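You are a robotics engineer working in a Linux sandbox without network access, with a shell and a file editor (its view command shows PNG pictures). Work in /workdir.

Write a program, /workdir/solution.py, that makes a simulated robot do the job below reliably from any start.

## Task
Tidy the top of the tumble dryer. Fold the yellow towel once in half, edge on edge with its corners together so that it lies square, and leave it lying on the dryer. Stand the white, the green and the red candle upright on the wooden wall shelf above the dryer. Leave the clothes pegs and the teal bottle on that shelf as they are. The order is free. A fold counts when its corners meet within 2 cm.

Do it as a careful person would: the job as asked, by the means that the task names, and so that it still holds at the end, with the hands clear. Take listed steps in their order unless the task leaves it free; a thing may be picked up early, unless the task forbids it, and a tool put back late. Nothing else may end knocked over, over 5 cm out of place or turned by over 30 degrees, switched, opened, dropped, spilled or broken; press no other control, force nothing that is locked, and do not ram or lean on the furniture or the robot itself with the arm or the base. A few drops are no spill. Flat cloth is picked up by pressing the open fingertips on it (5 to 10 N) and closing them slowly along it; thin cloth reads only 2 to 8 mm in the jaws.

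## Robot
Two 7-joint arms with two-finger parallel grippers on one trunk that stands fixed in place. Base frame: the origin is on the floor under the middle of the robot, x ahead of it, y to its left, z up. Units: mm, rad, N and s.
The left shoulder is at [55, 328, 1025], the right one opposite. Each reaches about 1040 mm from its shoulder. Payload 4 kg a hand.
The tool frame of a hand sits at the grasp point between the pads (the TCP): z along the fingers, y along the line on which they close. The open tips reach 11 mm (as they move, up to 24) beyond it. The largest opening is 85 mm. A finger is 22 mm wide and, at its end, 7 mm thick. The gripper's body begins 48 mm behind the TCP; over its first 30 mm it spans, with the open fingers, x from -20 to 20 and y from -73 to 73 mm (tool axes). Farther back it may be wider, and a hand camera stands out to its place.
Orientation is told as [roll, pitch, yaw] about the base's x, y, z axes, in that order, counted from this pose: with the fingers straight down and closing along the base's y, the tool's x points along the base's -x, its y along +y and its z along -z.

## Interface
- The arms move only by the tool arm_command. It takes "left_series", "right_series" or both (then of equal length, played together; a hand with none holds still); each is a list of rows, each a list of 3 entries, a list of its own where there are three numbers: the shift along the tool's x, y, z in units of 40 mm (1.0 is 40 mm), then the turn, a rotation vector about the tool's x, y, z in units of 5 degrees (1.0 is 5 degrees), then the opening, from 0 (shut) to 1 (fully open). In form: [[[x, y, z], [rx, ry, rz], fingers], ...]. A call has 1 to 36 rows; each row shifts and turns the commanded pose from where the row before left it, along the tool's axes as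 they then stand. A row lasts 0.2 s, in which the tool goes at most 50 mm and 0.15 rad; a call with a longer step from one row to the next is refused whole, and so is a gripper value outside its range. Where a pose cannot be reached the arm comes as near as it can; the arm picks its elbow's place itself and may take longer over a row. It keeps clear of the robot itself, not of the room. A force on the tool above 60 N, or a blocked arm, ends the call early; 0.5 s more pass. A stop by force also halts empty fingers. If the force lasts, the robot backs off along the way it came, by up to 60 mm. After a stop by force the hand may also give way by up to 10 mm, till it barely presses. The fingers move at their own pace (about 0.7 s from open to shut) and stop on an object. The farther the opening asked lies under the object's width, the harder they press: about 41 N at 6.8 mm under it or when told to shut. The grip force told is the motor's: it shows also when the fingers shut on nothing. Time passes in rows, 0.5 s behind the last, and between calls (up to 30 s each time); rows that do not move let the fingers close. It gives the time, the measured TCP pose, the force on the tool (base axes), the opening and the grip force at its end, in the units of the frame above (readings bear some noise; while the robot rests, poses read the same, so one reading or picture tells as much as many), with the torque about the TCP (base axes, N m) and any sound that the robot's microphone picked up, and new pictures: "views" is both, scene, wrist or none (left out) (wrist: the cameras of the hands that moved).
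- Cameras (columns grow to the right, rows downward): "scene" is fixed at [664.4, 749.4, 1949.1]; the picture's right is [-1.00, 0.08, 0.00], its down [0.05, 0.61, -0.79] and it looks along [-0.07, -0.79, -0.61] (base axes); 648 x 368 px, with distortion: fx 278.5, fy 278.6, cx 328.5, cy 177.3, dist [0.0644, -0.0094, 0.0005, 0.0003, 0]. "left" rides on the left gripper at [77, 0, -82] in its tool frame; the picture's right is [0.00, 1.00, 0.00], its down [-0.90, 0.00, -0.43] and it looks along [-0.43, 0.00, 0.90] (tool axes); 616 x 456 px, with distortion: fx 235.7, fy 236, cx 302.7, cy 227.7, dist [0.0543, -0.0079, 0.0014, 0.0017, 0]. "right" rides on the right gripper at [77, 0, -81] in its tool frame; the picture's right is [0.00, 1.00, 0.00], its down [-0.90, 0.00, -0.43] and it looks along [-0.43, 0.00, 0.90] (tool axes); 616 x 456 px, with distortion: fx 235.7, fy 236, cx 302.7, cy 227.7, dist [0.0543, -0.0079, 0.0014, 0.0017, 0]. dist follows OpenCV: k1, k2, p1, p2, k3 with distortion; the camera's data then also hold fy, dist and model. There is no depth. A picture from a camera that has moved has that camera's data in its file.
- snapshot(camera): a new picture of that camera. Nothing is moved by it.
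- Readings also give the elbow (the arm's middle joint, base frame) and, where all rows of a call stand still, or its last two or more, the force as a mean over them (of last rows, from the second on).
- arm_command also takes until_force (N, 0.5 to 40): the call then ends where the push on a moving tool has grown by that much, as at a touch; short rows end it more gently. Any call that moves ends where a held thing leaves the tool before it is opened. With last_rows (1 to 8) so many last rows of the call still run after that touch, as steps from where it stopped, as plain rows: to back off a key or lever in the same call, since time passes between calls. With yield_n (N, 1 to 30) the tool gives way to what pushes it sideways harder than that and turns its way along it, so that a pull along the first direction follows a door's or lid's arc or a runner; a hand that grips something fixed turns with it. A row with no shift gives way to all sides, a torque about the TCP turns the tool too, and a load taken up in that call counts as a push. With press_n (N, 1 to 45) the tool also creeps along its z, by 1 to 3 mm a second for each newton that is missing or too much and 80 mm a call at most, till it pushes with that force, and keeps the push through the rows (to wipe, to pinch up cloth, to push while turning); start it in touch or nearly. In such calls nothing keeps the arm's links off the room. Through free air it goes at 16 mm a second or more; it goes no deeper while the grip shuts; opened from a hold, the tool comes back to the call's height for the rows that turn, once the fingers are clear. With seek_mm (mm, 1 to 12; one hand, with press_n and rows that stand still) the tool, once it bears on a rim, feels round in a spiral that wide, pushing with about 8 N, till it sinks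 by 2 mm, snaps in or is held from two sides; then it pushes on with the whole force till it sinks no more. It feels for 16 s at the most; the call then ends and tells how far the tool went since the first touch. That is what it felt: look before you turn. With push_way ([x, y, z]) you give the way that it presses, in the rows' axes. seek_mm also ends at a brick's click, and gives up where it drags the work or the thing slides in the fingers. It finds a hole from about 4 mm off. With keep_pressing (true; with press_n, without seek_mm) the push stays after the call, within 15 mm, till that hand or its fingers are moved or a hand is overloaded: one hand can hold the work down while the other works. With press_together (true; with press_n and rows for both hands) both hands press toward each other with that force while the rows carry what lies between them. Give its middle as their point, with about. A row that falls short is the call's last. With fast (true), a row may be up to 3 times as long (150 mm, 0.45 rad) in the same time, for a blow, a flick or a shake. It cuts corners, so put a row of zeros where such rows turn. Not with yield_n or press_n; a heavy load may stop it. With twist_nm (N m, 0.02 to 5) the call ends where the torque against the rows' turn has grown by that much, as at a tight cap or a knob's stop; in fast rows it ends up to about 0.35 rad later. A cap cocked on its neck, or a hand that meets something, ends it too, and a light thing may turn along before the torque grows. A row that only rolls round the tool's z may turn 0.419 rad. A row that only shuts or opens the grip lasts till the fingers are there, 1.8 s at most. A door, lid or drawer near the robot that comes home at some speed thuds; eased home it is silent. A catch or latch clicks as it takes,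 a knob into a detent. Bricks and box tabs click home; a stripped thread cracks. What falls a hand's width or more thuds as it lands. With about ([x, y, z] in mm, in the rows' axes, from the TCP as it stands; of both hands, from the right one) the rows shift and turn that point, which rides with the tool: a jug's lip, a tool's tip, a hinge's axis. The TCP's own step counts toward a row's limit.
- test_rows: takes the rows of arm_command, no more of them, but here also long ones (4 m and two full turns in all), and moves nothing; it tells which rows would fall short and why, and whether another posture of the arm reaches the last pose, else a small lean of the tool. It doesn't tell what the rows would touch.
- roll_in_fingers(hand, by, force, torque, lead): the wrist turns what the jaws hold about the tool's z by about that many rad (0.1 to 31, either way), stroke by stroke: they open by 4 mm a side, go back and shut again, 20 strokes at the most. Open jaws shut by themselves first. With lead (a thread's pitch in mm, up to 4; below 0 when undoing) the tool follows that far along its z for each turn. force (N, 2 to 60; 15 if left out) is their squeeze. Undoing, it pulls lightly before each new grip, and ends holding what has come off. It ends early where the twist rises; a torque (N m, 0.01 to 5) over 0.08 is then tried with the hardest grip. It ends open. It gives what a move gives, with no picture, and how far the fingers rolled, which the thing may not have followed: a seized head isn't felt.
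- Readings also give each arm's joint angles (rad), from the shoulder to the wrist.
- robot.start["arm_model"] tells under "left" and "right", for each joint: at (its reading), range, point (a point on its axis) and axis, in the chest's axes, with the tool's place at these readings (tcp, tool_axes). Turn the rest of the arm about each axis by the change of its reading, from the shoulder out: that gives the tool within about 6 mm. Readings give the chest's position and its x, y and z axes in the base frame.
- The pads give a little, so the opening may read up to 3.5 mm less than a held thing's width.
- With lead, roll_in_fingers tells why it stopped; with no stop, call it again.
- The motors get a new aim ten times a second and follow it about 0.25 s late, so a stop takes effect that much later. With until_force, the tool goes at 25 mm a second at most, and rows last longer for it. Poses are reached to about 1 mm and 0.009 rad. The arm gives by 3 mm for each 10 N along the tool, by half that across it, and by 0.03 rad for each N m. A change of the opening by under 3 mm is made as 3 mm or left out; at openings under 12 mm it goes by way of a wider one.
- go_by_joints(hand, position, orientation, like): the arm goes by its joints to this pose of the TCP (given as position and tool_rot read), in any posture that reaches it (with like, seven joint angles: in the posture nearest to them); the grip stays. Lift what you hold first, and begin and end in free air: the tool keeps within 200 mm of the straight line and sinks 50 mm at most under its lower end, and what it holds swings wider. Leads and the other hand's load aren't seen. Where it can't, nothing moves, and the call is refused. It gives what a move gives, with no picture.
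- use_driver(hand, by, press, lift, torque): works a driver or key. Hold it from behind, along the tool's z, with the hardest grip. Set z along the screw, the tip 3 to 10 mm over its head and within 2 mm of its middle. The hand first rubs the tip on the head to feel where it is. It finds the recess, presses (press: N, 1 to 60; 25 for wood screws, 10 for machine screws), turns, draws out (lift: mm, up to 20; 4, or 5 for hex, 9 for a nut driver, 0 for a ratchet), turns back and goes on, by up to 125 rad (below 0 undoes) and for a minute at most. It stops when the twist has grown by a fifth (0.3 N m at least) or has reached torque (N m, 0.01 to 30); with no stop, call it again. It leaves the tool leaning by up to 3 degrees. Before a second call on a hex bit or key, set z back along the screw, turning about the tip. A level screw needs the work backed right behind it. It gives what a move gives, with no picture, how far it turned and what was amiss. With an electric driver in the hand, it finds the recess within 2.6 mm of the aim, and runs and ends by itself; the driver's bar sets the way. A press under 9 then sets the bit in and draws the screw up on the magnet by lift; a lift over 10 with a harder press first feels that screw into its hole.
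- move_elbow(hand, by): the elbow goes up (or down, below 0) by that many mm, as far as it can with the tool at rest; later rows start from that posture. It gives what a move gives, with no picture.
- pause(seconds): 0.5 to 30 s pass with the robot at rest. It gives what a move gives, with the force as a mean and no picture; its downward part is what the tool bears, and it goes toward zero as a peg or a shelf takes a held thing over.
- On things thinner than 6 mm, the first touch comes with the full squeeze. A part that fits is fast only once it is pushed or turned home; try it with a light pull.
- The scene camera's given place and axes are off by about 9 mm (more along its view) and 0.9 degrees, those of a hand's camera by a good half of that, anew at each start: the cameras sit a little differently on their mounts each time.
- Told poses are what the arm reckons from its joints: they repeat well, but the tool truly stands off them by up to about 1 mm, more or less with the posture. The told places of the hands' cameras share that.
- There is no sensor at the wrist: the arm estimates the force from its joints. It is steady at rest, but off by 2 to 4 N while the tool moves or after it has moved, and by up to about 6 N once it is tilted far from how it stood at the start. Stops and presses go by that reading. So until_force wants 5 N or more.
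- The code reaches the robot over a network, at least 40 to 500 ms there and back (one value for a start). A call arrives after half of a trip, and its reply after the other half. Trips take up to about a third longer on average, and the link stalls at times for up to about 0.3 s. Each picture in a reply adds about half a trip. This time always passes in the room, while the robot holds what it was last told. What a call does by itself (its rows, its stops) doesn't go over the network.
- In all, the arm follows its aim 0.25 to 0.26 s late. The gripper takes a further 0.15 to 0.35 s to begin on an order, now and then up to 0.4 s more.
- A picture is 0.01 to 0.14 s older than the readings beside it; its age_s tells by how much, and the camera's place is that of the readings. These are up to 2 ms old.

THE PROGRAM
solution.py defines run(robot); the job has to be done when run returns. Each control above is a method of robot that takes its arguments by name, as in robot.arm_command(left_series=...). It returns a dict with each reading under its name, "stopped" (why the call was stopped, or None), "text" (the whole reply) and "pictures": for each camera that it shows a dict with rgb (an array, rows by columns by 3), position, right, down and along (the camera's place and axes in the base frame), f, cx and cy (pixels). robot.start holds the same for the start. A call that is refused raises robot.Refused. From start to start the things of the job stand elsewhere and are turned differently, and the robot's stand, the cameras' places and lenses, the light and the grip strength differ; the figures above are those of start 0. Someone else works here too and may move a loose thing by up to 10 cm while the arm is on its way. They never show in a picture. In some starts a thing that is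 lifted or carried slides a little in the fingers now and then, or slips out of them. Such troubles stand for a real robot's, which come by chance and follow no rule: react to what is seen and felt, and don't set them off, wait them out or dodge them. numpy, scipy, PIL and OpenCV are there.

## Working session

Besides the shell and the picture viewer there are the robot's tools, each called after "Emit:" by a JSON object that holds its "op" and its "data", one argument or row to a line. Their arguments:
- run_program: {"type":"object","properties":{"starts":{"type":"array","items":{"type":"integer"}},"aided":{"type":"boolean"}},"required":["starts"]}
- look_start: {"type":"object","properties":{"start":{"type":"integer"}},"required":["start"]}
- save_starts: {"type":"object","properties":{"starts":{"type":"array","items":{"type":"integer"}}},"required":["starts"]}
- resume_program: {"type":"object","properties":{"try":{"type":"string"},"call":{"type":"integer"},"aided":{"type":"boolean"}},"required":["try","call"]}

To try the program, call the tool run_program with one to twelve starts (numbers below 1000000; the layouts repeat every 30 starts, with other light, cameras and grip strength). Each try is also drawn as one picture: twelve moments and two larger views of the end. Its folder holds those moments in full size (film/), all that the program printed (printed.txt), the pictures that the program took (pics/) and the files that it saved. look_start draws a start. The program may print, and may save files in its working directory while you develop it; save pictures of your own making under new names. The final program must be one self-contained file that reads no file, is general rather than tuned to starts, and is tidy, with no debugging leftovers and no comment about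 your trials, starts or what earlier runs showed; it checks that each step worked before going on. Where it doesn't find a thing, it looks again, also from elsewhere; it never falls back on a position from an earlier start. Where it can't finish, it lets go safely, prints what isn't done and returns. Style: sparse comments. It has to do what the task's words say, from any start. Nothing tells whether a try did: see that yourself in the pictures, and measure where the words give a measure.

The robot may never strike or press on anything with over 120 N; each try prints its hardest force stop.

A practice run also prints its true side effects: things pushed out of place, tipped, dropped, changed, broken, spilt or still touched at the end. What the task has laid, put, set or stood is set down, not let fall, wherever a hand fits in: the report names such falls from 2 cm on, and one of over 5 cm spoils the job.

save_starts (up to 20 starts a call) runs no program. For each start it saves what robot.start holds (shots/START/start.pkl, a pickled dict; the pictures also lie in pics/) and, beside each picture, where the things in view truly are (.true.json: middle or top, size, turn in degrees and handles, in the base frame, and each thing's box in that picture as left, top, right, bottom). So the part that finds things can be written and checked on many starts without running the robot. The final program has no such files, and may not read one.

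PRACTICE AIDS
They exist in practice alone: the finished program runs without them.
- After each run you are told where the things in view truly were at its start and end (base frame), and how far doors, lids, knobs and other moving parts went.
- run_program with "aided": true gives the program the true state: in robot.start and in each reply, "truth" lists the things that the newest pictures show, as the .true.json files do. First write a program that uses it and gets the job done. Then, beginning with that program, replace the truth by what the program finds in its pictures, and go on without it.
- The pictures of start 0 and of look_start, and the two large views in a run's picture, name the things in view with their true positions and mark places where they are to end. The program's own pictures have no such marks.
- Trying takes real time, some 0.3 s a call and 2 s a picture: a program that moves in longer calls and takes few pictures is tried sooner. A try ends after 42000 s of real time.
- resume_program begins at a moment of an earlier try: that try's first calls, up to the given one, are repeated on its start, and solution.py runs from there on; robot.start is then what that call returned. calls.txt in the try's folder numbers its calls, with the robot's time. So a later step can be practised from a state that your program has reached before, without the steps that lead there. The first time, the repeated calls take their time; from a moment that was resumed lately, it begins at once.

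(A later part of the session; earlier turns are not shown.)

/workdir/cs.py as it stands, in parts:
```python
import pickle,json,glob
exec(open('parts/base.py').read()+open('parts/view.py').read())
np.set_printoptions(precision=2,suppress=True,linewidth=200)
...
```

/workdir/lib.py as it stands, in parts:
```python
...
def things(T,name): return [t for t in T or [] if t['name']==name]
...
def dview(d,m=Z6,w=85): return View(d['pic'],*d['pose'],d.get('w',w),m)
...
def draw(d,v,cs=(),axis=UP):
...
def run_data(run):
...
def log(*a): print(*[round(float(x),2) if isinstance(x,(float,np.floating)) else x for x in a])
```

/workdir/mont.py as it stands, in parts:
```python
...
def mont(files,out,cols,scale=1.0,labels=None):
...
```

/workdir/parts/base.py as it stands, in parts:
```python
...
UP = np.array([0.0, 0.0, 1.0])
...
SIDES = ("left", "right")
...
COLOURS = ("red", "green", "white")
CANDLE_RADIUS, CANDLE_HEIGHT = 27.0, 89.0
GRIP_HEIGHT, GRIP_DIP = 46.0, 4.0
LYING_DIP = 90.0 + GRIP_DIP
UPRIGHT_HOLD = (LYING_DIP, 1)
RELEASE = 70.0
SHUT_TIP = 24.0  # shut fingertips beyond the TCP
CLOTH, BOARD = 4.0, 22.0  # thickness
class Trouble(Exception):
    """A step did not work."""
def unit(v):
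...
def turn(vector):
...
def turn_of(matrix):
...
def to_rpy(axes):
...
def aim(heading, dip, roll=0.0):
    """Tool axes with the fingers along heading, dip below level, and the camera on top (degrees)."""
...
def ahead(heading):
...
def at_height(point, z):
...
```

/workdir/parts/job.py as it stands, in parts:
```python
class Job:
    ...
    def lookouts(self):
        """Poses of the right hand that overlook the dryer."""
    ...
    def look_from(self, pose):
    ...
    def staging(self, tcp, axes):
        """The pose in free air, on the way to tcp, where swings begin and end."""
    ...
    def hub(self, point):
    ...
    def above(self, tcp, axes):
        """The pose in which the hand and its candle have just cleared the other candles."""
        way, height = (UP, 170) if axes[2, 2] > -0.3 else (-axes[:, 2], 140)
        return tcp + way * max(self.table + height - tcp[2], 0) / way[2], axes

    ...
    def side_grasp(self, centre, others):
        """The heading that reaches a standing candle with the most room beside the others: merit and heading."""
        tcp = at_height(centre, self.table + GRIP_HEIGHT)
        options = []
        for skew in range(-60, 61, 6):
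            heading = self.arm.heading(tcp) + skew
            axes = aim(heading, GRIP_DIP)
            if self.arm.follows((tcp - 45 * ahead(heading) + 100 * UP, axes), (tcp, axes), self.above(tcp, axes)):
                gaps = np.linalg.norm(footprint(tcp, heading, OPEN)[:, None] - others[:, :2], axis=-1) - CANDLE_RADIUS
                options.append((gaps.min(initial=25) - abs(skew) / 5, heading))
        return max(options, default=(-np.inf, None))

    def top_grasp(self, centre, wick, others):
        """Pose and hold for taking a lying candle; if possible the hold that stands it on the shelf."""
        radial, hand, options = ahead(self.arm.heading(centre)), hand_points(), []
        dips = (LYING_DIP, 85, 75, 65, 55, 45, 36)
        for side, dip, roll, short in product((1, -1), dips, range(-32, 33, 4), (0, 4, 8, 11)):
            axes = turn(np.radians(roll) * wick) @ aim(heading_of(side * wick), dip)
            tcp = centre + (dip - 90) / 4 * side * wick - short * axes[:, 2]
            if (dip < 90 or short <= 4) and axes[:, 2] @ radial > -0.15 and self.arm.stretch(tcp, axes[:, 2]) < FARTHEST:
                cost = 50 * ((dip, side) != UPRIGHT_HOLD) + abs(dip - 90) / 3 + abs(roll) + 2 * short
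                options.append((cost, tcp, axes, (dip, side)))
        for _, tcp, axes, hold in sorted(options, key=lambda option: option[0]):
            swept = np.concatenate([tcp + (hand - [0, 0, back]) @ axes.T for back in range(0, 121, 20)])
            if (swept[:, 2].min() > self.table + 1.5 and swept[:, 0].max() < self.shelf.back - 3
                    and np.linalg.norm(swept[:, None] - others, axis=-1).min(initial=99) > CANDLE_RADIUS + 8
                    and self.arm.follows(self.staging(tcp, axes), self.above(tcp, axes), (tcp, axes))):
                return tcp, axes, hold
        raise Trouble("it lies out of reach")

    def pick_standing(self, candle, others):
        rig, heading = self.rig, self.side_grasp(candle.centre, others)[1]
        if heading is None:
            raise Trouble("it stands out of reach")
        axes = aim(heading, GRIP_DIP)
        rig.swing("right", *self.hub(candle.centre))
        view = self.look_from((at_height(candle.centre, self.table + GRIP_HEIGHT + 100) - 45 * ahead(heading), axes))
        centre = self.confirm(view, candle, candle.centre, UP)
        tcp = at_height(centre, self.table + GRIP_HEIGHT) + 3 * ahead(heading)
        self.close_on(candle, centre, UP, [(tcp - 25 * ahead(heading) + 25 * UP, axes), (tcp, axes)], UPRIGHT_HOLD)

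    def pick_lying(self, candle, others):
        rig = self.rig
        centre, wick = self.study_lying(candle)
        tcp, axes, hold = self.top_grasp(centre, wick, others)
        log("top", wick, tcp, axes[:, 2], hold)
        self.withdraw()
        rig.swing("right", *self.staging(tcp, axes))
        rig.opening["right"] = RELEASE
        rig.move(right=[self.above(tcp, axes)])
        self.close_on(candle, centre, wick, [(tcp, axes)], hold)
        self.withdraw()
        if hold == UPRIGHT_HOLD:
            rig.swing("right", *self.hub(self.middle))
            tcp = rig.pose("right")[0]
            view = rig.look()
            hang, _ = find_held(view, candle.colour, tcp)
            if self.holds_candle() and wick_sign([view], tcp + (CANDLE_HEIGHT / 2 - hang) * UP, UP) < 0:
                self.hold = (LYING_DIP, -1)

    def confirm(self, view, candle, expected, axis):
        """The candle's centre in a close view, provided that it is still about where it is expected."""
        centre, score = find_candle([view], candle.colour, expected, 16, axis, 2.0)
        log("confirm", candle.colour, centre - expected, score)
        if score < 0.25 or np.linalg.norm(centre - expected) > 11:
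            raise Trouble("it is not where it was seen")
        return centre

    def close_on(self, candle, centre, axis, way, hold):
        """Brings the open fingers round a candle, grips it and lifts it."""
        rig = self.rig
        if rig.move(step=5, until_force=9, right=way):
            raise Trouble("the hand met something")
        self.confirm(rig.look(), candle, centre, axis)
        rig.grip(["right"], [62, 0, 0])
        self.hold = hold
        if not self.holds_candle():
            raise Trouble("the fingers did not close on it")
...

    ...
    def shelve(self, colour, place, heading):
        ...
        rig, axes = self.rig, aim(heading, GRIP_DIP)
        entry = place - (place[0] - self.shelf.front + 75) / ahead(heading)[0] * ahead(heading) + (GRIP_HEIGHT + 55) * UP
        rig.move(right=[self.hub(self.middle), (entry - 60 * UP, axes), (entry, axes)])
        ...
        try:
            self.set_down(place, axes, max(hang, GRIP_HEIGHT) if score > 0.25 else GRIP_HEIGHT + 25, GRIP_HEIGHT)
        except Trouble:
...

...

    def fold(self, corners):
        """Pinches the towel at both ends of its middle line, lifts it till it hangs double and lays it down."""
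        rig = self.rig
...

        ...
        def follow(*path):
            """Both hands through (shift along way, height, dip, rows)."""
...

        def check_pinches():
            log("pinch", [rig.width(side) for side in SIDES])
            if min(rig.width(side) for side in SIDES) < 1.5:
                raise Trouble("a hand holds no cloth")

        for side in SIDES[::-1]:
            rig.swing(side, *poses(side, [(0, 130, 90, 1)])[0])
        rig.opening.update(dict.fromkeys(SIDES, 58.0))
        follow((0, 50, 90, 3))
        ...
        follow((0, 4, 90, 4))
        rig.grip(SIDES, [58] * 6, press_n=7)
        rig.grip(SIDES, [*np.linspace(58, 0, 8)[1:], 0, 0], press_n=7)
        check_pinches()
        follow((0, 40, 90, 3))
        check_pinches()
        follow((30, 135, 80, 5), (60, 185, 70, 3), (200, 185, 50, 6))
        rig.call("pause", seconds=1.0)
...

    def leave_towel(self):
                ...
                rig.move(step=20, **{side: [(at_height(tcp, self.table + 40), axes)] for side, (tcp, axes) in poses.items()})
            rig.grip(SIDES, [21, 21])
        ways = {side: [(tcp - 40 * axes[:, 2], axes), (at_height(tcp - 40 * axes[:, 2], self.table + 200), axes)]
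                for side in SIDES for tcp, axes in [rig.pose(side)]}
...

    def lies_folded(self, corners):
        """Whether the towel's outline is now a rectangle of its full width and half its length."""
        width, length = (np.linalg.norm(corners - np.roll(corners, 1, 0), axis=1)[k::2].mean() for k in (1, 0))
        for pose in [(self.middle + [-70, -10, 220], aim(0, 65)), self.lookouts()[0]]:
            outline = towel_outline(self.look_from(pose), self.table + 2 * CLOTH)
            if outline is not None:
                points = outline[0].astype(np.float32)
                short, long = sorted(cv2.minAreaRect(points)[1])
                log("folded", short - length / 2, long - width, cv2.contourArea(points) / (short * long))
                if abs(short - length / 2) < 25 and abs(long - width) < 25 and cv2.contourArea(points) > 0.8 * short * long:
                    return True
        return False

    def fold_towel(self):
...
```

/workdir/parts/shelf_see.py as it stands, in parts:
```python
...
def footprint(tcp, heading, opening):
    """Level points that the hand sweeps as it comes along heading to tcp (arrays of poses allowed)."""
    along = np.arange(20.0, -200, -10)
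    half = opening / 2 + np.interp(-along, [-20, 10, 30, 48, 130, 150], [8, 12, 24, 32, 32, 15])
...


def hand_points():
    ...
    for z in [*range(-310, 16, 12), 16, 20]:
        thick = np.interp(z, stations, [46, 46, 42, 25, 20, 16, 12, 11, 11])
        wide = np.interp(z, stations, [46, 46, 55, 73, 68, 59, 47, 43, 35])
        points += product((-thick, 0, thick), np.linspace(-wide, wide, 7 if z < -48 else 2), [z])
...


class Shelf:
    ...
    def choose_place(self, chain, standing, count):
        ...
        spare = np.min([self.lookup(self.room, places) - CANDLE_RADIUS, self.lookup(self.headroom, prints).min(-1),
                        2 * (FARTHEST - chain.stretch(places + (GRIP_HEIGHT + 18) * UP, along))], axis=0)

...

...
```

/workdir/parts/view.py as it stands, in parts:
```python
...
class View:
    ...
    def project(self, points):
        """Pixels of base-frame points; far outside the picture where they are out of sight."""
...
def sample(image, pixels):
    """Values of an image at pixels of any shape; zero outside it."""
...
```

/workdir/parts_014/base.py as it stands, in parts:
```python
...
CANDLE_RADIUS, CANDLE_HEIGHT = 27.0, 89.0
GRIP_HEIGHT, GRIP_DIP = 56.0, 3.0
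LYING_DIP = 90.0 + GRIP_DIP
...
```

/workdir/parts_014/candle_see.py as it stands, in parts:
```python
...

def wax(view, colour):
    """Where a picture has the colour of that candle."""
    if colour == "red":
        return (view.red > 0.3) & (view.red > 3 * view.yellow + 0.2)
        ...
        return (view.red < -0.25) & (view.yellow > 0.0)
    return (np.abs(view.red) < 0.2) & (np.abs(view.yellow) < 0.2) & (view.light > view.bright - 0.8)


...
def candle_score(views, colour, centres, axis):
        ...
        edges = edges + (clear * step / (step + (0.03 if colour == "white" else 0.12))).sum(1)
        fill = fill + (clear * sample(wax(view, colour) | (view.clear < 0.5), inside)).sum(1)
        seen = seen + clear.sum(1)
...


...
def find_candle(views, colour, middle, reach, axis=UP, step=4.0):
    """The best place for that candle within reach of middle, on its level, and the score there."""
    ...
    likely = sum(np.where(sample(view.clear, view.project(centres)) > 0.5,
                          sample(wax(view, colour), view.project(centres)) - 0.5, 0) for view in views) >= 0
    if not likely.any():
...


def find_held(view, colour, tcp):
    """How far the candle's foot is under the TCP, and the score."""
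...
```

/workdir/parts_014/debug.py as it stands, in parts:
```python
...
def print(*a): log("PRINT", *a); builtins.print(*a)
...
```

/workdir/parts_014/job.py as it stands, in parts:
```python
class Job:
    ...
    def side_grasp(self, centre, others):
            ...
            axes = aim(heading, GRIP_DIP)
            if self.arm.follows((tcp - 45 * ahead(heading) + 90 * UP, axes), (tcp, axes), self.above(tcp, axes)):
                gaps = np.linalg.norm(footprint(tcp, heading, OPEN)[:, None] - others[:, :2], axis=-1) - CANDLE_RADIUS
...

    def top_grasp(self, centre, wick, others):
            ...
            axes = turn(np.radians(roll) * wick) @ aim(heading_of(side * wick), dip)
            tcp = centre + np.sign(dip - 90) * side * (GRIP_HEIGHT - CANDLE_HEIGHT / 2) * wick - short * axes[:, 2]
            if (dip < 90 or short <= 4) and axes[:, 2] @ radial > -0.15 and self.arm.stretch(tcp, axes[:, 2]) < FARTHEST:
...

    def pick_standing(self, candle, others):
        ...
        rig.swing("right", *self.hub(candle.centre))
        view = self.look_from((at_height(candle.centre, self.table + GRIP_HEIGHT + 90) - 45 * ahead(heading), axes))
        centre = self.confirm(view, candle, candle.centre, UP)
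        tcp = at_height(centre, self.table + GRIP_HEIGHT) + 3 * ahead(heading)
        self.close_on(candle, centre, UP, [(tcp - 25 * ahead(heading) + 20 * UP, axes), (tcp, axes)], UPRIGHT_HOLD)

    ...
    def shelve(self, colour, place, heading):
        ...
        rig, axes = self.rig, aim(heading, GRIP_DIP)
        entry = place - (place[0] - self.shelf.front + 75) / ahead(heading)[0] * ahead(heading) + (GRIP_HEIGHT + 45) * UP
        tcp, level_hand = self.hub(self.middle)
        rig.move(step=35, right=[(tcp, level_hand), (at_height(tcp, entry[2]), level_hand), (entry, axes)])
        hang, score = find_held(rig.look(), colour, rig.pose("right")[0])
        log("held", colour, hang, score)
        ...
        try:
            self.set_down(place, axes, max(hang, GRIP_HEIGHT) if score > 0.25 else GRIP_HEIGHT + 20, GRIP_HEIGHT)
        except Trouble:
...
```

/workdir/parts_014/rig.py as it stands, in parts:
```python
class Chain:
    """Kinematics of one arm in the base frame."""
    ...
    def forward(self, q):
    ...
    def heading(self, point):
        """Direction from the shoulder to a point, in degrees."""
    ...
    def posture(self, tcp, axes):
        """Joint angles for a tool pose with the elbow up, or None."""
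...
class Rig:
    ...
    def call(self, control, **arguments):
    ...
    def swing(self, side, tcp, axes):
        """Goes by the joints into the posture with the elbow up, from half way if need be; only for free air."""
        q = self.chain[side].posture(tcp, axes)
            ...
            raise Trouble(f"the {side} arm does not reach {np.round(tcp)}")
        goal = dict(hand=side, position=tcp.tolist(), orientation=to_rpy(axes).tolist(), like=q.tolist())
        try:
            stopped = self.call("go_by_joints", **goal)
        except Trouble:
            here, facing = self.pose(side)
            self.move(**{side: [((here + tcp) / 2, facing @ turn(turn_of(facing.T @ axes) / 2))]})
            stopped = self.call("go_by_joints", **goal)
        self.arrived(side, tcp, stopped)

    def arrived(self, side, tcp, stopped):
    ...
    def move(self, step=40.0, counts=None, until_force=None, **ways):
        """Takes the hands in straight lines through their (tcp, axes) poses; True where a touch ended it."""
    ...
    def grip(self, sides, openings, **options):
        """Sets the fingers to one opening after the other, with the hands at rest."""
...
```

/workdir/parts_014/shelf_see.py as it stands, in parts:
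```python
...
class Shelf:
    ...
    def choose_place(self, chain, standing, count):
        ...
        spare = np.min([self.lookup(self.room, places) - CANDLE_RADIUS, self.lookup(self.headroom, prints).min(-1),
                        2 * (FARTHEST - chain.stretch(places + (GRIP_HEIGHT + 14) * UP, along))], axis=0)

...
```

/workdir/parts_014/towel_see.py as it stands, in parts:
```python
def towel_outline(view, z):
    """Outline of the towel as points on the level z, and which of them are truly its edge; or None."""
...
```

```bash
cd /workdir && for s in 20 22; do echo == $s; grep "fold_towel\|^pinch\|^folded\|^again" runs/015_start$s/log.txt | grep -v "survey_towel\|PIC\|go_by\|look_from" | sed -E 's/, \[[-0-9., ]+\]\)/)/g; s/\([0-9]+, -?[0-9]+, 1494, 0\),? ?//g; s/fold_towel>//' | cut -c1-260; done
```

```text
== 20
# 161 fold arm_c 419.9 ([560.4, 34.5, 923.3], 58.5, [0.7, -1.2, 1.6]) ([555.3, -264.2, 923.0], 58.0, [-0.7, 0.6, 0.0])  [[[384, 60, 853], [379, -281, 853], [721, -290, 853], [726, 53, 853], 854.0], ]
again [nan 1.4 2.2 nan]
# 163 fold arm_c 421.9 ([562.0, 34.4, 877.1], 58.5, [-0.3, -1.3, 1.5]) ([555.6, -264.2, 877.1], 58.0, [0.4, -0.2, 0.5])  [[[384, 60, 853], [379, -281, 853], [721, -290, 853], [726, 53, 853], 854.0], ]
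# 164 fold arm_c 423.8 ([561.9, 34.5, 872.8], 58.5, [-0.8, -0.9, 7.0]) ([556.0, -264.0, 872.9], 58.0, [-0.7, 0.2, 6.5])  [[[384, 60, 853], [380, -281, 853], [721, -290, 853], [726, 53, 853], 854.0], ]
# 165 fold arm_c 432.1 ([561.6, 33.5, 877.4], 4.4, [-1.8, -1.1, 7.5]) ([555.9, -263.4, 877.7], 6.8, [0.0, -0.2, 7.2])  [[[414, 61, 853], [411, -283, 853], [698, -291, 854], [703, 52, 853], 874.0], ]
# 166 fold arm_c 434.4 ([561.2, 33.6, 877.8], 30.4, [0.0, -0.1, -0.3])  [[[408, 58, 853], [411, -283, 853], [698, -292, 854], [714, 46, 853], 874.0], ]
pinch [0.0, 6.8]
# 167 leave_towel arm_c 441.3 ([561.5, 33.4, 878.1], 20.4, [-0.2, -0.1, 0.7]) ([556.0, -263.2, 879.0], 21.2, [1.0, -0.5, 0.5])  [[[408, 58, 853], [406, -281, 853], [702, -290, 854], [714, 46, 853], 873.0], ]
# 168 leave_towel arm_c 443.7 ([562.8, 34.5, 1043.7], 20.4, [0.4, -1.6, -0.1]) ([556.5, -264.2, 1043.4], 21.2, [-1.5, 0.6, -1.3])  [[[408, 58, 853], [406, -281, 853], [702, -290, 854], [714, 46, 853], 875.0], ]
# 169 leave_towel arm_c 447.2 ([374.2, 335.4, 1130.2], 85.2, [-0.4, -1.3, 1.4]) ([464.8, -174.3, 1099.3], 85.2, [0.1, 1.5, -0.4])  [[[408, 58, 853], [406, -281, 853], [702, -290, 854], [714, 46, 853], 875.0], ]
folded 133.83 10.37 0.87
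folded 138.33 5.36 0.86
# 184 fold arm_c 473.0 ([567.0, 30.7, 923.5], 58.5, [-1.4, -0.4, 0.9]) ([559.1, -263.2, 922.9], 58.0, [0.1, 1.9, 1.1])  [[[408, 58, 853], [406, -281, 853], [702, -290, 854], [714, 46, 853], 875.0], ]
again [nan 2.5 1.4 nan]
# 186 fold arm_c 475.0 ([566.8, 30.0, 877.5], 58.5, [0.0, -0.4, 1.5]) ([559.1, -263.5, 876.7], 58.0, [0.8, 0.9, 1.6])  [[[408, 58, 853], [406, -281, 853], [702, -290, 854], [714, 46, 853], 875.0], ]
# 187 fold arm_c 476.9 ([567.1, 30.2, 872.8], 58.8, [-1.6, 0.4, 6.3]) ([559.4, -263.3, 873.4], 58.5, [1.6, 0.6, 6.0])  [[[408, 58, 853], [406, -281, 853], [702, -290, 854], [714, 46, 853], 875.0], ]
# 188 fold arm_c 482.9 ([567.7, 29.3, 877.7], 13.6, [-0.2, 0.2, 6.6]) ([559.4, -263.2, 877.9], 6.5, [-1.1, 2.3, 7.7])  [[[429, 60, 853], [433, -283, 853], [679, -293, 854], [693, 48, 853], 890.0], ]
pinch [13.6, 6.5]
# 189 fold arm_c 484.2 ([566.8, 30.9, 908.8], 13.3, [-0.5, -1.8, -0.8]) ([558.3, -264.1, 908.8], 5.3, [0.5, 2.2, -2.2])  [[[426, 53, 853], [444, -288, 853], [674, -292, 854], [683, 48, 853], 920.0], ]
pinch [13.3, 5.3]
# 190 fold arm_c 487.8 ([752.0, 25.3, 1052.5], 13.3, [-2.4, -1.1, -1.0]) ([744.4, -269.9, 1051.7], 5.3, [-0.5, 1.6, 1.1])  [[[765, 44, 884], [776, -295, 905], [791, -302, 920], [793, 39, 906], 1061.0], ]
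# 191 fold pause 489.5 ([751.6, 25.7, 1052.2], 13.3, [-1.5, -1.6, -1.3]) ([744.1, -269.8, 1052.1], 5.3, [-0.3, 2.1, 1.3])  [[[753, 44, 884], [766, -295, 905], [780, -303, 919], [774, 38, 904], 1062.0], ]
# 192 fold arm_c 494.2 ([469.1, 35.2, 884.8], 13.3, [0.3, -2.1, 2.5]) ([460.5, -261.2, 886.4], 5.3, [1.2, 1.8, 0.9])  [[[622, 50, 853], [592, -290, 853], [590, -295, 859], [608, 46, 859], 897.0], ]
# 193 leave_towel arm_c 495.7 ([469.1, 35.5, 885.0], 20.4, [-0.7, -1.2, 1.8]) ([460.9, -261.3, 886.4], 21.2, [0.6, 1.2, 1.0])  [[[622, 50, 853], [592, -290, 853], [590, -295, 859], [608, 46, 859], 897.0], ]
# 194 leave_towel arm_c 498.8 ([455.9, 33.6, 1048.2], 20.1, [-1.9, -0.5, -0.4]) ([447.3, -261.2, 1047.6], 21.2, [-0.3, 1.5, 0.5])  [[[413, 77, 884], [571, -180, 853], [569, -185, 859], [432, 74, 909], 1043.0], ]
# 195 leave_towel arm_c 502.1 ([374.1, 336.3, 1129.7], 85.2, [-0.6, -1.3, -0.1]) ([468.7, -176.4, 1100.6], 85.2, [-0.4, 0.2, -0.4])  [[[445, 140, 853], [568, -167, 853], [566, -172, 859], [517, 154, 855], 883.0], ]
folded 19.63 21.99 0.78
folded 20.25 17.99 0.71
== 22
# 208 fold arm_c 539.8 ([557.1, -17.1, 924.3], 58.4, [-1.3, -1.0, -1.4]) ([548.9, -316.6, 923.8], 58.4, [0.0, -0.4, -1.6])  [[[383, 11, 853], [377, -333, 853], [719, -342, 853], [723, -2, 853], 854.0], ]
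again [nan 1.9 2.4 nan]
# 210 fold arm_c 542.8 ([556.5, -17.6, 878.2], 58.4, [0.2, 0.3, -0.3]) ([550.6, -316.1, 877.8], 58.4, [0.7, 0.7, -0.2])  [[[383, 11, 853], [377, -333, 853], [719, -342, 853], [723, -2, 853], 854.0], ]
# 211 fold arm_c 545.2 ([557.4, -18.1, 871.9], 58.0, [-1.6, 0.6, 7.8]) ([550.7, -316.5, 872.2], 58.8, [-0.4, -0.5, 6.8])  [[[384, 11, 853], [377, -333, 853], [719, -342, 853], [723, -2, 853], 854.0], ]
# 212 fold arm_c 554.3 ([556.5, -19.0, 876.9], 7.6, [-0.6, 0.1, 6.7]) ([551.3, -316.3, 877.1], 8.0, [-0.7, 0.4, 6.1])  [[[412, 10, 853], [407, -334, 853], [695, -344, 854], [699, -1, 853], 873.0], ]
# 213 fold arm_c 556.3 ([556.2, -19.1, 877.2], 30.4, [-0.5, 0.0, 1.8])  [[[404, 6, 853], [407, -334, 853], [695, -344, 854], [706, -5, 853], 873.0], ]
pinch [0.0, 8.0]
# 214 leave_towel arm_c 558.8 ([556.6, -19.1, 877.8], 20.4, [-0.3, 0.4, 2.3]) ([551.1, -316.3, 878.6], 20.4, [-0.7, 0.2, 0.3])  [[[404, 6, 853], [404, -333, 853], [697, -343, 854], [706, -5, 853], 873.0], ]
# 215 leave_towel arm_c 561.9 ([556.5, -18.5, 1044.8], 20.4, [-1.5, 0.0, -0.9]) ([550.6, -316.1, 1043.1], 20.4, [-0.4, -0.1, -0.5])  [[[404, 6, 853], [404, -333, 853], [697, -343, 854], [706, -5, 853], 875.0], ]
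# 216 leave_towel arm_c 565.6 ([373.7, 333.9, 1128.6], 85.3, [-0.5, -0.4, 0.2]) ([459.0, -226.6, 1099.7], 85.3, [-0.2, 0.7, -1.4])  [[[404, 6, 853], [404, -333, 853], [697, -343, 854], [706, -5, 853], 875.0], ]
folded 136.48 11.7 0.87
folded 134.96 6.76 0.87
# 231 fold arm_c 591.4 ([559.9, -21.4, 924.0], 58.4, [-1.3, -1.4, 0.2]) ([552.7, -316.3, 923.4], 58.4, [0.0, 0.9, -1.5])  [[[404, 6, 853], [404, -333, 853], [697, -343, 854], [706, -5, 853], 875.0], ]
again [nan 0.6 1.9 nan]
# 233 fold arm_c 593.5 ([559.7, -21.5, 877.3], 58.4, [-1.1, -0.7, 0.4]) ([552.5, -316.1, 878.2], 58.4, [0.0, 0.7, -0.5])  [[[404, 6, 853], [404, -333, 853], [697, -343, 854], [706, -5, 853], 875.0], ]
# 234 fold arm_c 596.3 ([560.5, -22.3, 872.3], 58.0, [-1.5, 0.1, 6.6]) ([553.1, -315.9, 871.9], 58.8, [0.1, 1.1, 7.4])  [[[404, 6, 853], [404, -333, 853], [697, -343, 854], [706, -5, 853], 875.0], ]
# 235 fold arm_c 605.5 ([561.2, -22.4, 877.0], 15.1, [0.1, -1.4, 7.0]) ([553.4, -316.4, 877.2], 8.0, [-0.2, 0.0, 6.5])  [[[423, 5, 853], [431, -338, 853], [675, -348, 854], [686, -6, 853], 893.0], ]
pinch [15.1, 8.0]
# 236 fold arm_c 606.8 ([558.2, -20.9, 908.7], 14.5, [-1.1, -0.6, -1.2]) ([551.4, -316.4, 909.3], 8.0, [-0.5, 0.3, -1.4])  [[[417, 0, 853], [437, -342, 853], [669, -344, 854], [673, -2, 853], 925.0], ]
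pinch [14.5, 8.0]
# 237 fold arm_c 610.8 ([744.5, -27.6, 1052.2], 9.7, [-0.2, -2.2, 1.8]) ([738.6, -321.4, 1052.6], 8.0, [-1.6, 0.3, -2.0])  [[[751, -9, 883], [755, -346, 907], [771, -344, 908], [795, -6, 926], 1063.0], ]
# 238 fold pause 612.6 ([744.4, -27.7, 1052.4], 9.7, [-0.1, -2.1, 1.6]) ([738.6, -321.4, 1052.4], 8.0, [-1.6, 0.3, -2.1])  [[[741, -9, 884], [744, -347, 908], [761, -344, 907], [786, -6, 925], 1063.0], ]
# 239 fold arm_c 617.3 ([461.9, -18.6, 885.4], 10.1, [-0.4, -2.3, 1.5]) ([455.1, -313.4, 885.6], 8.0, [-0.1, 0.9, -1.2])  [[[618, -3, 853], [583, -344, 853], [592, -338, 859], [585, 3, 858], 898.0], ]
# 240 leave_towel arm_c 618.8 ([462.3, -18.5, 885.7], 20.8, [-0.4, -2.0, 0.9]) ([455.3, -313.4, 885.8], 21.2, [-0.6, 0.2, -1.5])  [[[617, -2, 853], [583, -343, 853], [592, -337, 859], [586, 3, 858], 899.0], ]
# 241 leave_towel arm_c 621.3 ([448.8, -17.2, 1049.7], 20.8, [-1.5, -0.7, -0.2]) ([441.1, -312.9, 1050.6], 20.8, [-0.6, 0.0, -1.5])  [[[617, -2, 853], [583, -343, 853], [592, -337, 859], [586, 3, 858], 873.0], ]
# 242 leave_towel arm_c 624.9 ([374.3, 334.5, 1128.8], 85.3, [-0.3, -2.4, 0.6]) ([462.6, -229.1, 1099.1], 85.3, [0.6, -0.3, -2.4])  [[[617, -2, 853], [583, -343, 853], [592, -337, 859], [586, 3, 858], 873.0], ]
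folded 25.54 11.14 0.91
folded 24.47 14.47 0.87
```

```bash
cd /workdir && for r in 014 015; do echo -n "$r: "; grep -h "pick_standing.*close_on arm_c" runs/${r}_start*/log.txt | grep "\], 8[45]\.[0-9], \[" | sed 's/.*arm_c//' | tr -d '[](),' | awk '$4<915{printf "%.0f/%.0f ",$4,$8}'; echo; done; grep "blocked (" runs/015_start34/log.txt | grep "^#" | sed 's/.*arm_c//; s/, 85.*854.0\]//; s/, 85.*855.0\]//' | cut -c1-170; python - <<'E'
from lib import *
exec(open('parts/job.py').read())
R_,D,m,c=run_data('015_start47'); ch=Chain(R_['start'],'right')
for q0 in ([0.2,0.4,0,1.2,0.1,1.5,2.2],[0.1,0.5,0,1.1,-0.1,1.6,-1.3]):
    h=16; q1=ch.posture(at_height(ch.shoulder+585*ahead(h),1091),aim(h,4)); print(np.round(q1,2).tolist(),[round(ch.forward(np.array(q0)*(1-t)+q1*t)[0][2]) for t in np.linspace(0,1,7)])
ims=[]
for d in D:
    if d['tag'].endswith('pick_lying>close_on'):
        v=dview(d,m); tcp,ax=d['pose']; T=min(things(d['truth'],'pillar candle'),key=lambda t:np.linalg.norm(t['centre']-tcp))
        a=unit(at_height(ax[:,0],0)); cen=np.array(T['centre'])
        for col in COLOURS:
            f=find_candle([v],col,cen,16,a,2.0); g=find_candle([v],col,cen,3,a,2.0)
            if f[1]>0.25: print(d['n'],col,f[0]-cen,round(f[1],2),round(g[1],2))
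        ims.append(draw(d,v,[cen],a))
mont([ims[1],ims[3],ims[0]],'v/in.png',3)
E
```

```text
014: 910/3 910/3 910/4 908/4 908/4 908/4 906/4 905/3 907/2 906/-0 907/-1 907/-1 905/-1 905/-2 905/-1 906/1 906/1 906/1 906/-6 906/-5 905/-6 906/1 907/1 906/0 906/-0 906/0 907/4 907/2 908/3 907/-2 907/-3 907/-3 907/2 906/-0 907/1 906/2 906/2 905/2 
015: 898/1 900/9 897/5 897/8 899/9 897/5 897/2 898/4 899/4 899/3 897/-1 899/3 898/3 899/6 897/3 898/5 899/8 898/7 899/9 897/7 897/8 899/10 898/-1 900/1 915/-3 911/-2 897/2 899/3 897/-2 906/-1 
 149.3 ([803.1, 196.5, 922.8], (799, 194, 894, 0), (587, 4, 879, 90), (774, -70, 894, 0)]
 286.9 ([800.9, 195.0, 911.3], 85.1, [-1.5, -1.4, -1.6], [0.6, 1.2, -0.0, 1.2, -0.0, -0.8, 0.0]) stopped in row 24 (right hand): the arm was blocked (forearm on something
 492.6 ([804.8, 198.2, 930.6], 85.1, [-0.1, -1.6, -1.8], [0.6, 1.2, 0.0, 1.2, -0.0, -0.8, 0.0]) stopped in row 24 (right hand): the arm was blocked (hand on something out
[0.28, 0.41, -0.0, 2.4, -0.01, -1.17, 0.0] [1095, 1044, 1013, 1003, 1014, 1044, 1091]
[0.28, 0.41, -0.0, 2.4, -0.01, -1.17, 0.0] [1077, 1023, 991, 984, 1000, 1036, 1091]
99 green [-1.   0.3  0. ] 0.7 0.7
127 white [-0.7  1.7  0. ] 0.47 0.47
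150 green [2.3 0.  0. ] 0.64 0.64
172 white [-6.7 14.3  0. ] 0.41 0.34
191 green [-1.   0.7  0. ] 0.62 0.62
222 white [-8.3 17.   0. ] 0.41 0.39
241 white [-8.  15.7  0. ] 0.39 0.35
260 green [-1.7  1.7  0. ] 0.46 0.46
291 white [-6.  14.3  0. ] 0.41 0.37
310 green [-1.3  2.   0. ] 0.45 0.45
342 white [-5.7 13.7  0. ] 0.39 0.35
361 white [-5.3 12.3  0. ] 0.39 0.37
```

View /workdir/v/in.png

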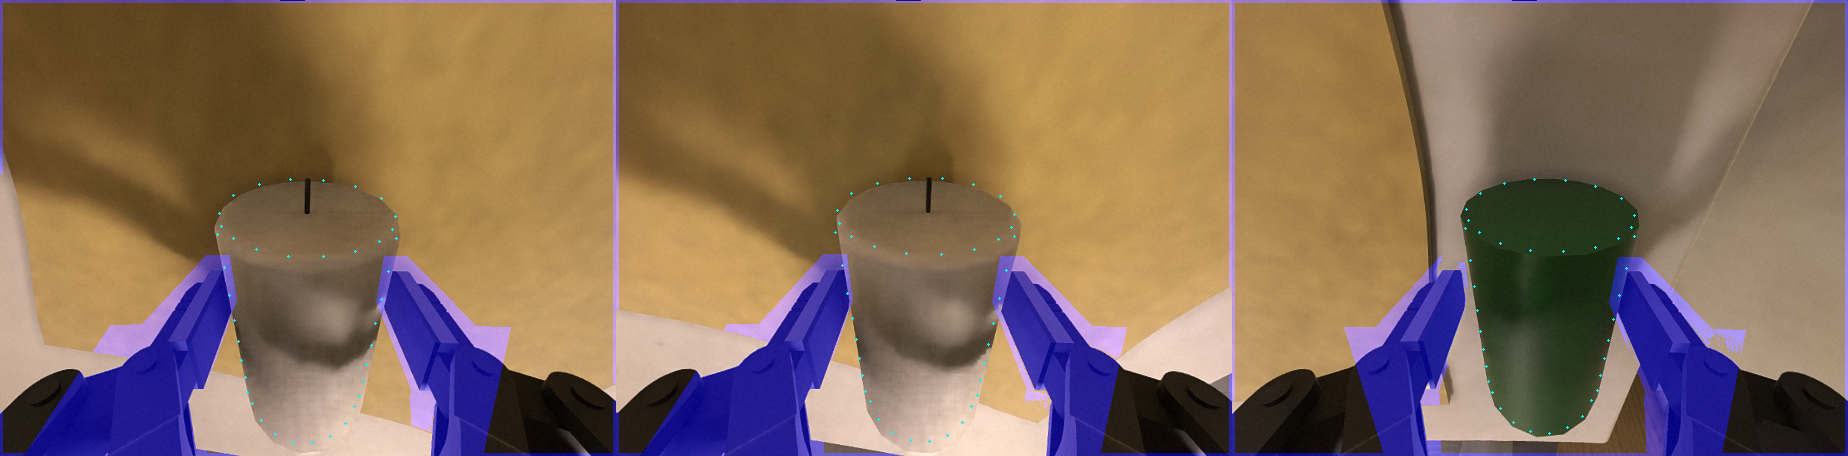

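```bash
cd /workdir && python - <<'E'
def sub(f,a,b):
    s=open(f).read(); assert s.count(a)==1,(f,a,s.count(a)); open(f,'w').write(s.replace(a,b))
J='parts/job.py'
sub('parts/base.py','GRIP_HEIGHT, GRIP_DIP = 46.0, 4.0','GRIP_HEIGHT, GRIP_DIP = 56.0, 3.0')
sub('parts/shelf_see.py','(GRIP_HEIGHT + 18) * UP, along','(GRIP_HEIGHT + 14) * UP, along')
sub('parts/shelf_see.py','np.arange(20.0, -200, -10)','np.r_[20.0:-200:-10, -200:-370:-20]')
sub('parts/shelf_see.py','[46, 46, 42, 25,','[50, 56, 56, 25,')
sub('parts/shelf_see.py','[46, 46, 55, 73,','[50, 56, 56, 73,')
sub(J,"(UP, 170) if axes","(UP, 175) if axes")
sub(J,"+ 100 * UP, axes), (tcp, axes), self.above","+ 90 * UP, axes), (tcp, axes), self.above")
sub(J,"self.table + GRIP_HEIGHT + 100)","self.table + GRIP_HEIGHT + 90)")
sub(J,"(tcp - 25 * ahead(heading) + 25 * UP, axes)","(tcp - 25 * ahead(heading) + 20 * UP, axes)")
sub(J,"tcp = centre + (dip - 90) / 4 * side * wick - short * axes[:, 2]","tcp = centre + np.sign(dip - 90) * side * (GRIP_HEIGHT - CANDLE_HEIGHT / 2) * wick - short * axes[:, 2]")
sub(J,"(GRIP_HEIGHT + 55) * UP","(GRIP_HEIGHT + 45) * UP")
sub(J,"else GRIP_HEIGHT + 25, GRIP_HEIGHT)","else GRIP_HEIGHT + 20, GRIP_HEIGHT)")
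sub('parts/rig.py','''        goal = dict(hand=side, position=tcp.tolist(), orientation=to_rpy(axes).tolist(), like=q.tolist())
        try:
            stopped = self.call("go_by_joints", **goal)
        except Trouble:
            here, facing = self.pose(side)
            self.move(**{side: [((here + tcp) / 2, facing @ turn(turn_of(facing.T @ axes) / 2))]})
            stopped = self.call("go_by_joints", **goal)
        self.arrived(side, tcp, stopped)
''','''        try:
            stopped = self.call("go_by_joints", hand=side, position=tcp.tolist(), orientation=to_rpy(axes).tolist(), like=q.tolist())
        except Trouble:
            self.move(**{side: [(tcp, axes)]})
        else:
            self.arrived(side, tcp, stopped)
''')
sub('parts/rig.py','with the elbow up, from half way if need be; only for free air.','with the elbow up, else in a straight line; only for free air.')
sub(J,'''            rig.swing("right", *self.hub(self.middle))
            tcp = rig.pose("right")[0]
''','''            tcp, level_hand = self.hub(self.middle)
            rig.move(right=[self.staging(tcp, aim(self.arm.heading(tcp), 85)), (tcp, level_hand)])
''')
sub(J,'''        if rig.move(step=5, until_force=9, right=way):
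''','''        if rig.move(step=5, until_force=9, right=way) and np.linalg.norm(rig.pose("right")[0] - way[-1][0]) > 5:
''')
sub(J,'''        centre, score = find_candle([view], candle.colour, expected, 16, axis, 2.0)
        log("confirm", candle.colour, centre - expected, score)
        if score < 0.25 or np.linalg.norm(centre - expected) > 11:
''','''        centre, score = find_candle([view], candle.colour, expected, 6, axis, 2.0)
        rival = find_candle([view], candle.colour, expected, 24, axis, 3.0)[1]
        log("confirm", candle.colour, centre - expected, rival, score)
        if score < max(0.25, 0.8 * rival):
''')
C='parts/candle_see.py'
sub(C,'''def wax(view, colour):
    """Where a picture has the colour of that candle."""
''','''def wax(view, colour, centres):
    """Where a picture has the colour of a candle at these centres; the hand's shadow tints white wax."""
''')
sub(C,'''    return (np.abs(view.red) < 0.2) & (np.abs(view.yellow) < 0.2) & (view.light > view.bright - 0.8)
''','''    tint, shade = (0.38, 1.2) if np.linalg.norm(centres - view.origin, axis=-1).max() < 170 else (0.2, 0.8)
    return (np.abs(view.red) < 0.2) & (view.yellow > -0.2) & (view.yellow < tint) & (view.light > view.bright - shade)
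''')
sub(C,"sample(wax(view, colour) | (view.clear < 0.5), inside)","sample(wax(view, colour, centres) | (view.clear < 0.5), inside)")
sub(C,"sample(wax(view, colour), view.project(centres))","sample(wax(view, colour, centres), view.project(centres))")
# towel
sub(J,'''        def check_pinches():
            log("pinch", [rig.width(side) for side in SIDES])
            if min(rig.width(side) for side in SIDES) < 1.5:
                raise Trouble("a hand holds no cloth")

''','')
sub(J,'''        rig.grip(SIDES, [58] * 6, press_n=7)
        rig.grip(SIDES, [*np.linspace(58, 0, 8)[1:], 0, 0], press_n=7)
        check_pinches()
        follow((0, 40, 90, 3))
        check_pinches()
''','''        self.pinch()
        follow((0, 40, 90, 3))
        if self.empty_hands():
            raise Trouble("the cloth slipped out")
''')
sub(J,'''    def fold(self, corners):
''','''    def empty_hands(self):
        log("pinch", [self.rig.width(side) for side in SIDES])
        return [side for side in SIDES if self.rig.width(side) < 1.5]

    def pinch(self):
        """Presses the open fingertips on the cloth and shuts them; a hand that stays empty does it again."""
        sides = SIDES
        for force in (7, 8.5, 10):
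            self.rig.grip(sides, [SPAN] * 6, press_n=force)
            self.rig.grip(sides, [*np.linspace(SPAN, 0, 8)[1:], 0, 0], press_n=force)
            sides = self.empty_hands()
            if not sides:
                return
            self.rig.grip(sides, np.linspace(0, SPAN, 8)[1:], press_n=5)
        raise Trouble("a hand holds no cloth")

    def fold(self, corners):
''')
sub(J,"dict.fromkeys(SIDES, 58.0)","dict.fromkeys(SIDES, SPAN)")
sub('parts/base.py','RELEASE = 70.0\n','RELEASE, SPAN = 70.0, 58.0  # openings: clear of a candle, and before a pinch\n')
sub(J,'''            rig.grip(SIDES, [21, 21])
''','''            rig.grip(SIDES, [max(21, 14 + max(rig.width(side) for side in SIDES))] * 2)
''')
sub(J,'''        """Whether the towel's outline is now a rectangle of its full width and half its length."""
        width, length = (np.linalg.norm(corners - np.roll(corners, 1, 0), axis=1)[k::2].mean() for k in (1, 0))
        for pose in [(self.middle + [-70, -10, 220], aim(0, 65)), self.lookouts()[0]]:
            outline = towel_outline(self.look_from(pose), self.table + 2 * CLOTH)
            if outline is not None:
                points = outline[0].astype(np.float32)
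                short, long = sorted(cv2.minAreaRect(points)[1])
                log("folded", short - length / 2, long - width, cv2.contourArea(points) / (short * long))
                if abs(short - length / 2) < 25 and abs(long - width) < 25 and cv2.contourArea(points) > 0.8 * short * long:
                    return True
        return False
''','''        """Whether the towel that lay open on these corners is now as wide and, at both ends, half as long."""
        near_left, near_right, far_right, far_left = corners[:, :2]
        along, across = (far_left + far_right - near_left - near_right) / 2, (near_left + far_left - near_right - far_right) / 2
        for pose in [(self.middle + [-95, -10, 220], aim(0, 65)), self.lookouts()[0]]:
            outline = towel_outline(self.look_from(pose), self.table + 1.5 * CLOTH)
            if outline is not None:
                x, y = outline[0] @ unit(along), outline[0] @ unit(across)
                ends = np.array([np.ptp(x[y < y.min() + 35]), np.ptp(x[y > y.max() - 35])]) - np.linalg.norm(along) / 2
                log("folded", ends, np.ptp(y) - np.linalg.norm(across))
                if np.all((ends > -15) & (ends < 10)) and abs(np.ptp(y) - np.linalg.norm(across)) < 20:
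                    return True
        return False
''')
E
cat > t12.py <<'E'
from lib import *
import glob,re,ast
out={c:[] for c in COLOURS}; held=[]
for d_ in sorted(glob.glob('runs/01[345]_start*')):
    run=d_[5:]; R_,D,m,c=run_data(run); L=open(d_+'/log.txt').read().splitlines()
    for d in D:
        i=next(k for k,l in enumerate(L) if l.startswith(f"# {d['n']} "))
        nxt=L[i+1] if i+1<len(L) else ''
        if d['tag'].endswith('close_on') and nxt.startswith('confirm white'):
            v=dview(d,m); tcp,ax=d['pose']; ly='lying' in d['tag']
            if ly:
                T=min(things(d['truth'],'pillar candle'),key=lambda t:np.linalg.norm(t['centre']-tcp)); cen=np.array(T['centre']); a=unit(np.cross(ax[:,1],UP))
            else: cen=at_height(tcp-3*ax[:,2],c[0,2]-4+44.5); a=UP
            g=find_candle([v],'white',cen,6,a,2.0); f=find_candle([v],'white',cen,24,a,3.0)
            out['white'].append(f"{'L' if ly else ''}{nxt.split()[-1]}>{g[1]:.2f}/{f[1]:.2f}")
        if d['tag'].endswith('>shelve') and nxt.startswith('held white'):
            v=dview(d,m); h,s=find_held(v,'white',d['pose'][0]); st=next(l for l in L[i:] if l.startswith('set ')); z=float(st.split(']')[0].split()[-1])
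            held.append(f"{z:.0f}:{nxt.split()[2][:2]}/{nxt.split()[3]}>{h:.0f}/{s:.2f}")
    if run[:3]!='014' or 1:
        F=[d for d in D if 'lies_folded' in d['tag']]; tw=[k for k,l in enumerate(L) if l.startswith('towel [[')]
        if F and tw:
            cs=np.array([[float(x) for x in re.findall(r'-?[\d.]+',l)] for l in L[tw[0]:tw[0]+4]]); nl,nr,fr,fl=cs[:,:2]; al,ac=(fl+fr-nl-nr)/2,(nl+fl-nr-fr)/2
            F=[d for d in F if d['pose'][0][2]<1085][-1:]; o=towel_outline(dview(F[0],m),c[0,2]+2); x,y=o[0]@unit(al),o[0]@unit(ac)
            t=things(F[0]['truth'],'face towel'); t=np.array(t[0]['own_corners']) if t else None
            print(run,np.array([np.ptp(x[y<y.min()+35]),np.ptp(x[y>y.max()-35])])-np.linalg.norm(al)/2,round(np.ptp(y)-np.linalg.norm(ac),1),'' if t is None else (np.linalg.norm(t[2]-t[1]).round(),np.linalg.norm(t[3]-t[0]).round()))
print(*out['white']); print(*held)
E
python t12.py
```

```text
013_start15 [ 4.4 -0.8] 8.6 (np.float64(8.0), np.float64(9.0))
013_start16 [ 4.6 -0.7] 6.9 (np.float64(9.0), np.float64(7.0))
013_start18 [8.1 3.2] 13.2 (np.float64(12.0), np.float64(8.0))
013_start19 [ 5.3 -2.8] 7.4 (np.float64(9.0), np.float64(11.0))
013_start8 [5.3 2.1] 14.5 (np.float64(12.0), np.float64(10.0))
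013_start9 [ 4.2 -2.7] 10.3 (np.float64(8.0), np.float64(9.0))
014_start100 [-2.5 -0.2] 7.6 
014_start101 [7.3 0.6] 10.0 
014_start102 [ 3.7 -3.2] 10.4 
014_start103 [ 5.4 -4.3] 11.9 
014_start104 [ 5.9 -0.3] 10.6 
014_start105 [ 1.8 -3.5] 7.9 
014_start106 [-1.6 -4.7] 8.5 
014_start107 [7.5 1.3] 11.1 
014_start108 [ 3.6 -4. ] 8.9 
014_start109 [ 3.5 -3.8] 9.5 
014_start110 [ 4.8 -0.5] 8.1 
014_start111 [1.9 1. ] 8.3 
015_start20 [ -2.8 -30. ] 26.3 (np.float64(8.0), np.float64(73.0))
015_start21 [-7.7  6.8] 5.3 (np.float64(12.0), np.float64(28.0))
015_start22 [3.6 3.1] 4.6 (np.float64(12.0), np.float64(32.0))
015_start23 [-11.2   4. ] 3.0 (np.float64(12.0), np.float64(7.0))
015_start28 [  1. -54.] 19.6 (np.float64(8.0), np.float64(49.0))
015_start29 [-20.9 -18.6] 19.0 (np.float64(13.0), np.float64(12.0))
015_start34 [  2.7 -53.3] 20.0 (np.float64(7.0), np.float64(57.0))
0.57>0.74/0.73 L0.57>0.81/0.81 L0.78>0.78/0.78 0.51>0.70/0.68 0.47>0.59/0.58 0.51>0.80/0.80 0.61>0.73/0.72 0.48>0.81/0.80 L0.69>0.72/0.71 0.57>0.75/0.74 L0.47>0.82/0.81 L0.79>0.83/0.82 0.53>0.73/0.71 0.69>0.76/0.76 0.56>0.82/0.81 0.54>0.79/0.79 0.65>0.74/0.75 0.66>0.81/0.81 0.58>0.73/0.72 0.6>0.71/0.70 0.55>0.69/0.69 0.66>0.78/0.77 0.54>0.81/0.81 0.47>0.79/0.77 0.67>0.83/0.82 0.61>0.82/0.81 0.57>0.75/0.74 0.53>0.72/0.73 0.55>0.81/0.82 L0.6>0.79/0.78 0.6>0.74/0.74 L0.66>0.87/0.87 L0.61>0.75/0.75 0.53>0.65/0.65 L0.76>0.82/0.82 0.39>0.65/0.65 0.49>0.74/0.73 L0.7>0.83/0.83 L0.72>0.81/0.81 0.34>0.67/0.67 0.59>0.71/0.71 L0.48>0.64/0.64 L0.41>0.64/0.64 L0.42>0.67/0.67 L0.39>0.64/0.63 L0.43>0.65/0.64 L0.43>0.64/0.64 L0.38>0.65/0.64
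55:55/0.47>57/0.64 63:65/0.37>65/0.61 56:58/0.43>59/0.58 54:57/0.6>55/0.77 81:75/0.56>74/0.72 52:80/0.43>54/0.65 64:62/0.63>64/0.85 80:79/0.49>80/0.90 58:60/0.61>60/0.73 58:56/0.55>56/0.68 55:58/0.48>58/0.67 55:58/0.43>58/0.65 60:61/0.6>56/0.77 69:66/0.58>67/0.78 58:58/0.47>58/0.62 61:63/0.46>62/0.68 58:58/0.53>60/0.66 56:57/0.45>59/0.64 49:49/0.45>51/0.54 44:45/0.57>76/0.66 45:47/0.55>51/0.58 42:44/0.51>74/0.68 54:54/0.51>55/0.78 46:47/0.51>80/0.67 64:64/0.47>64/0.65
```

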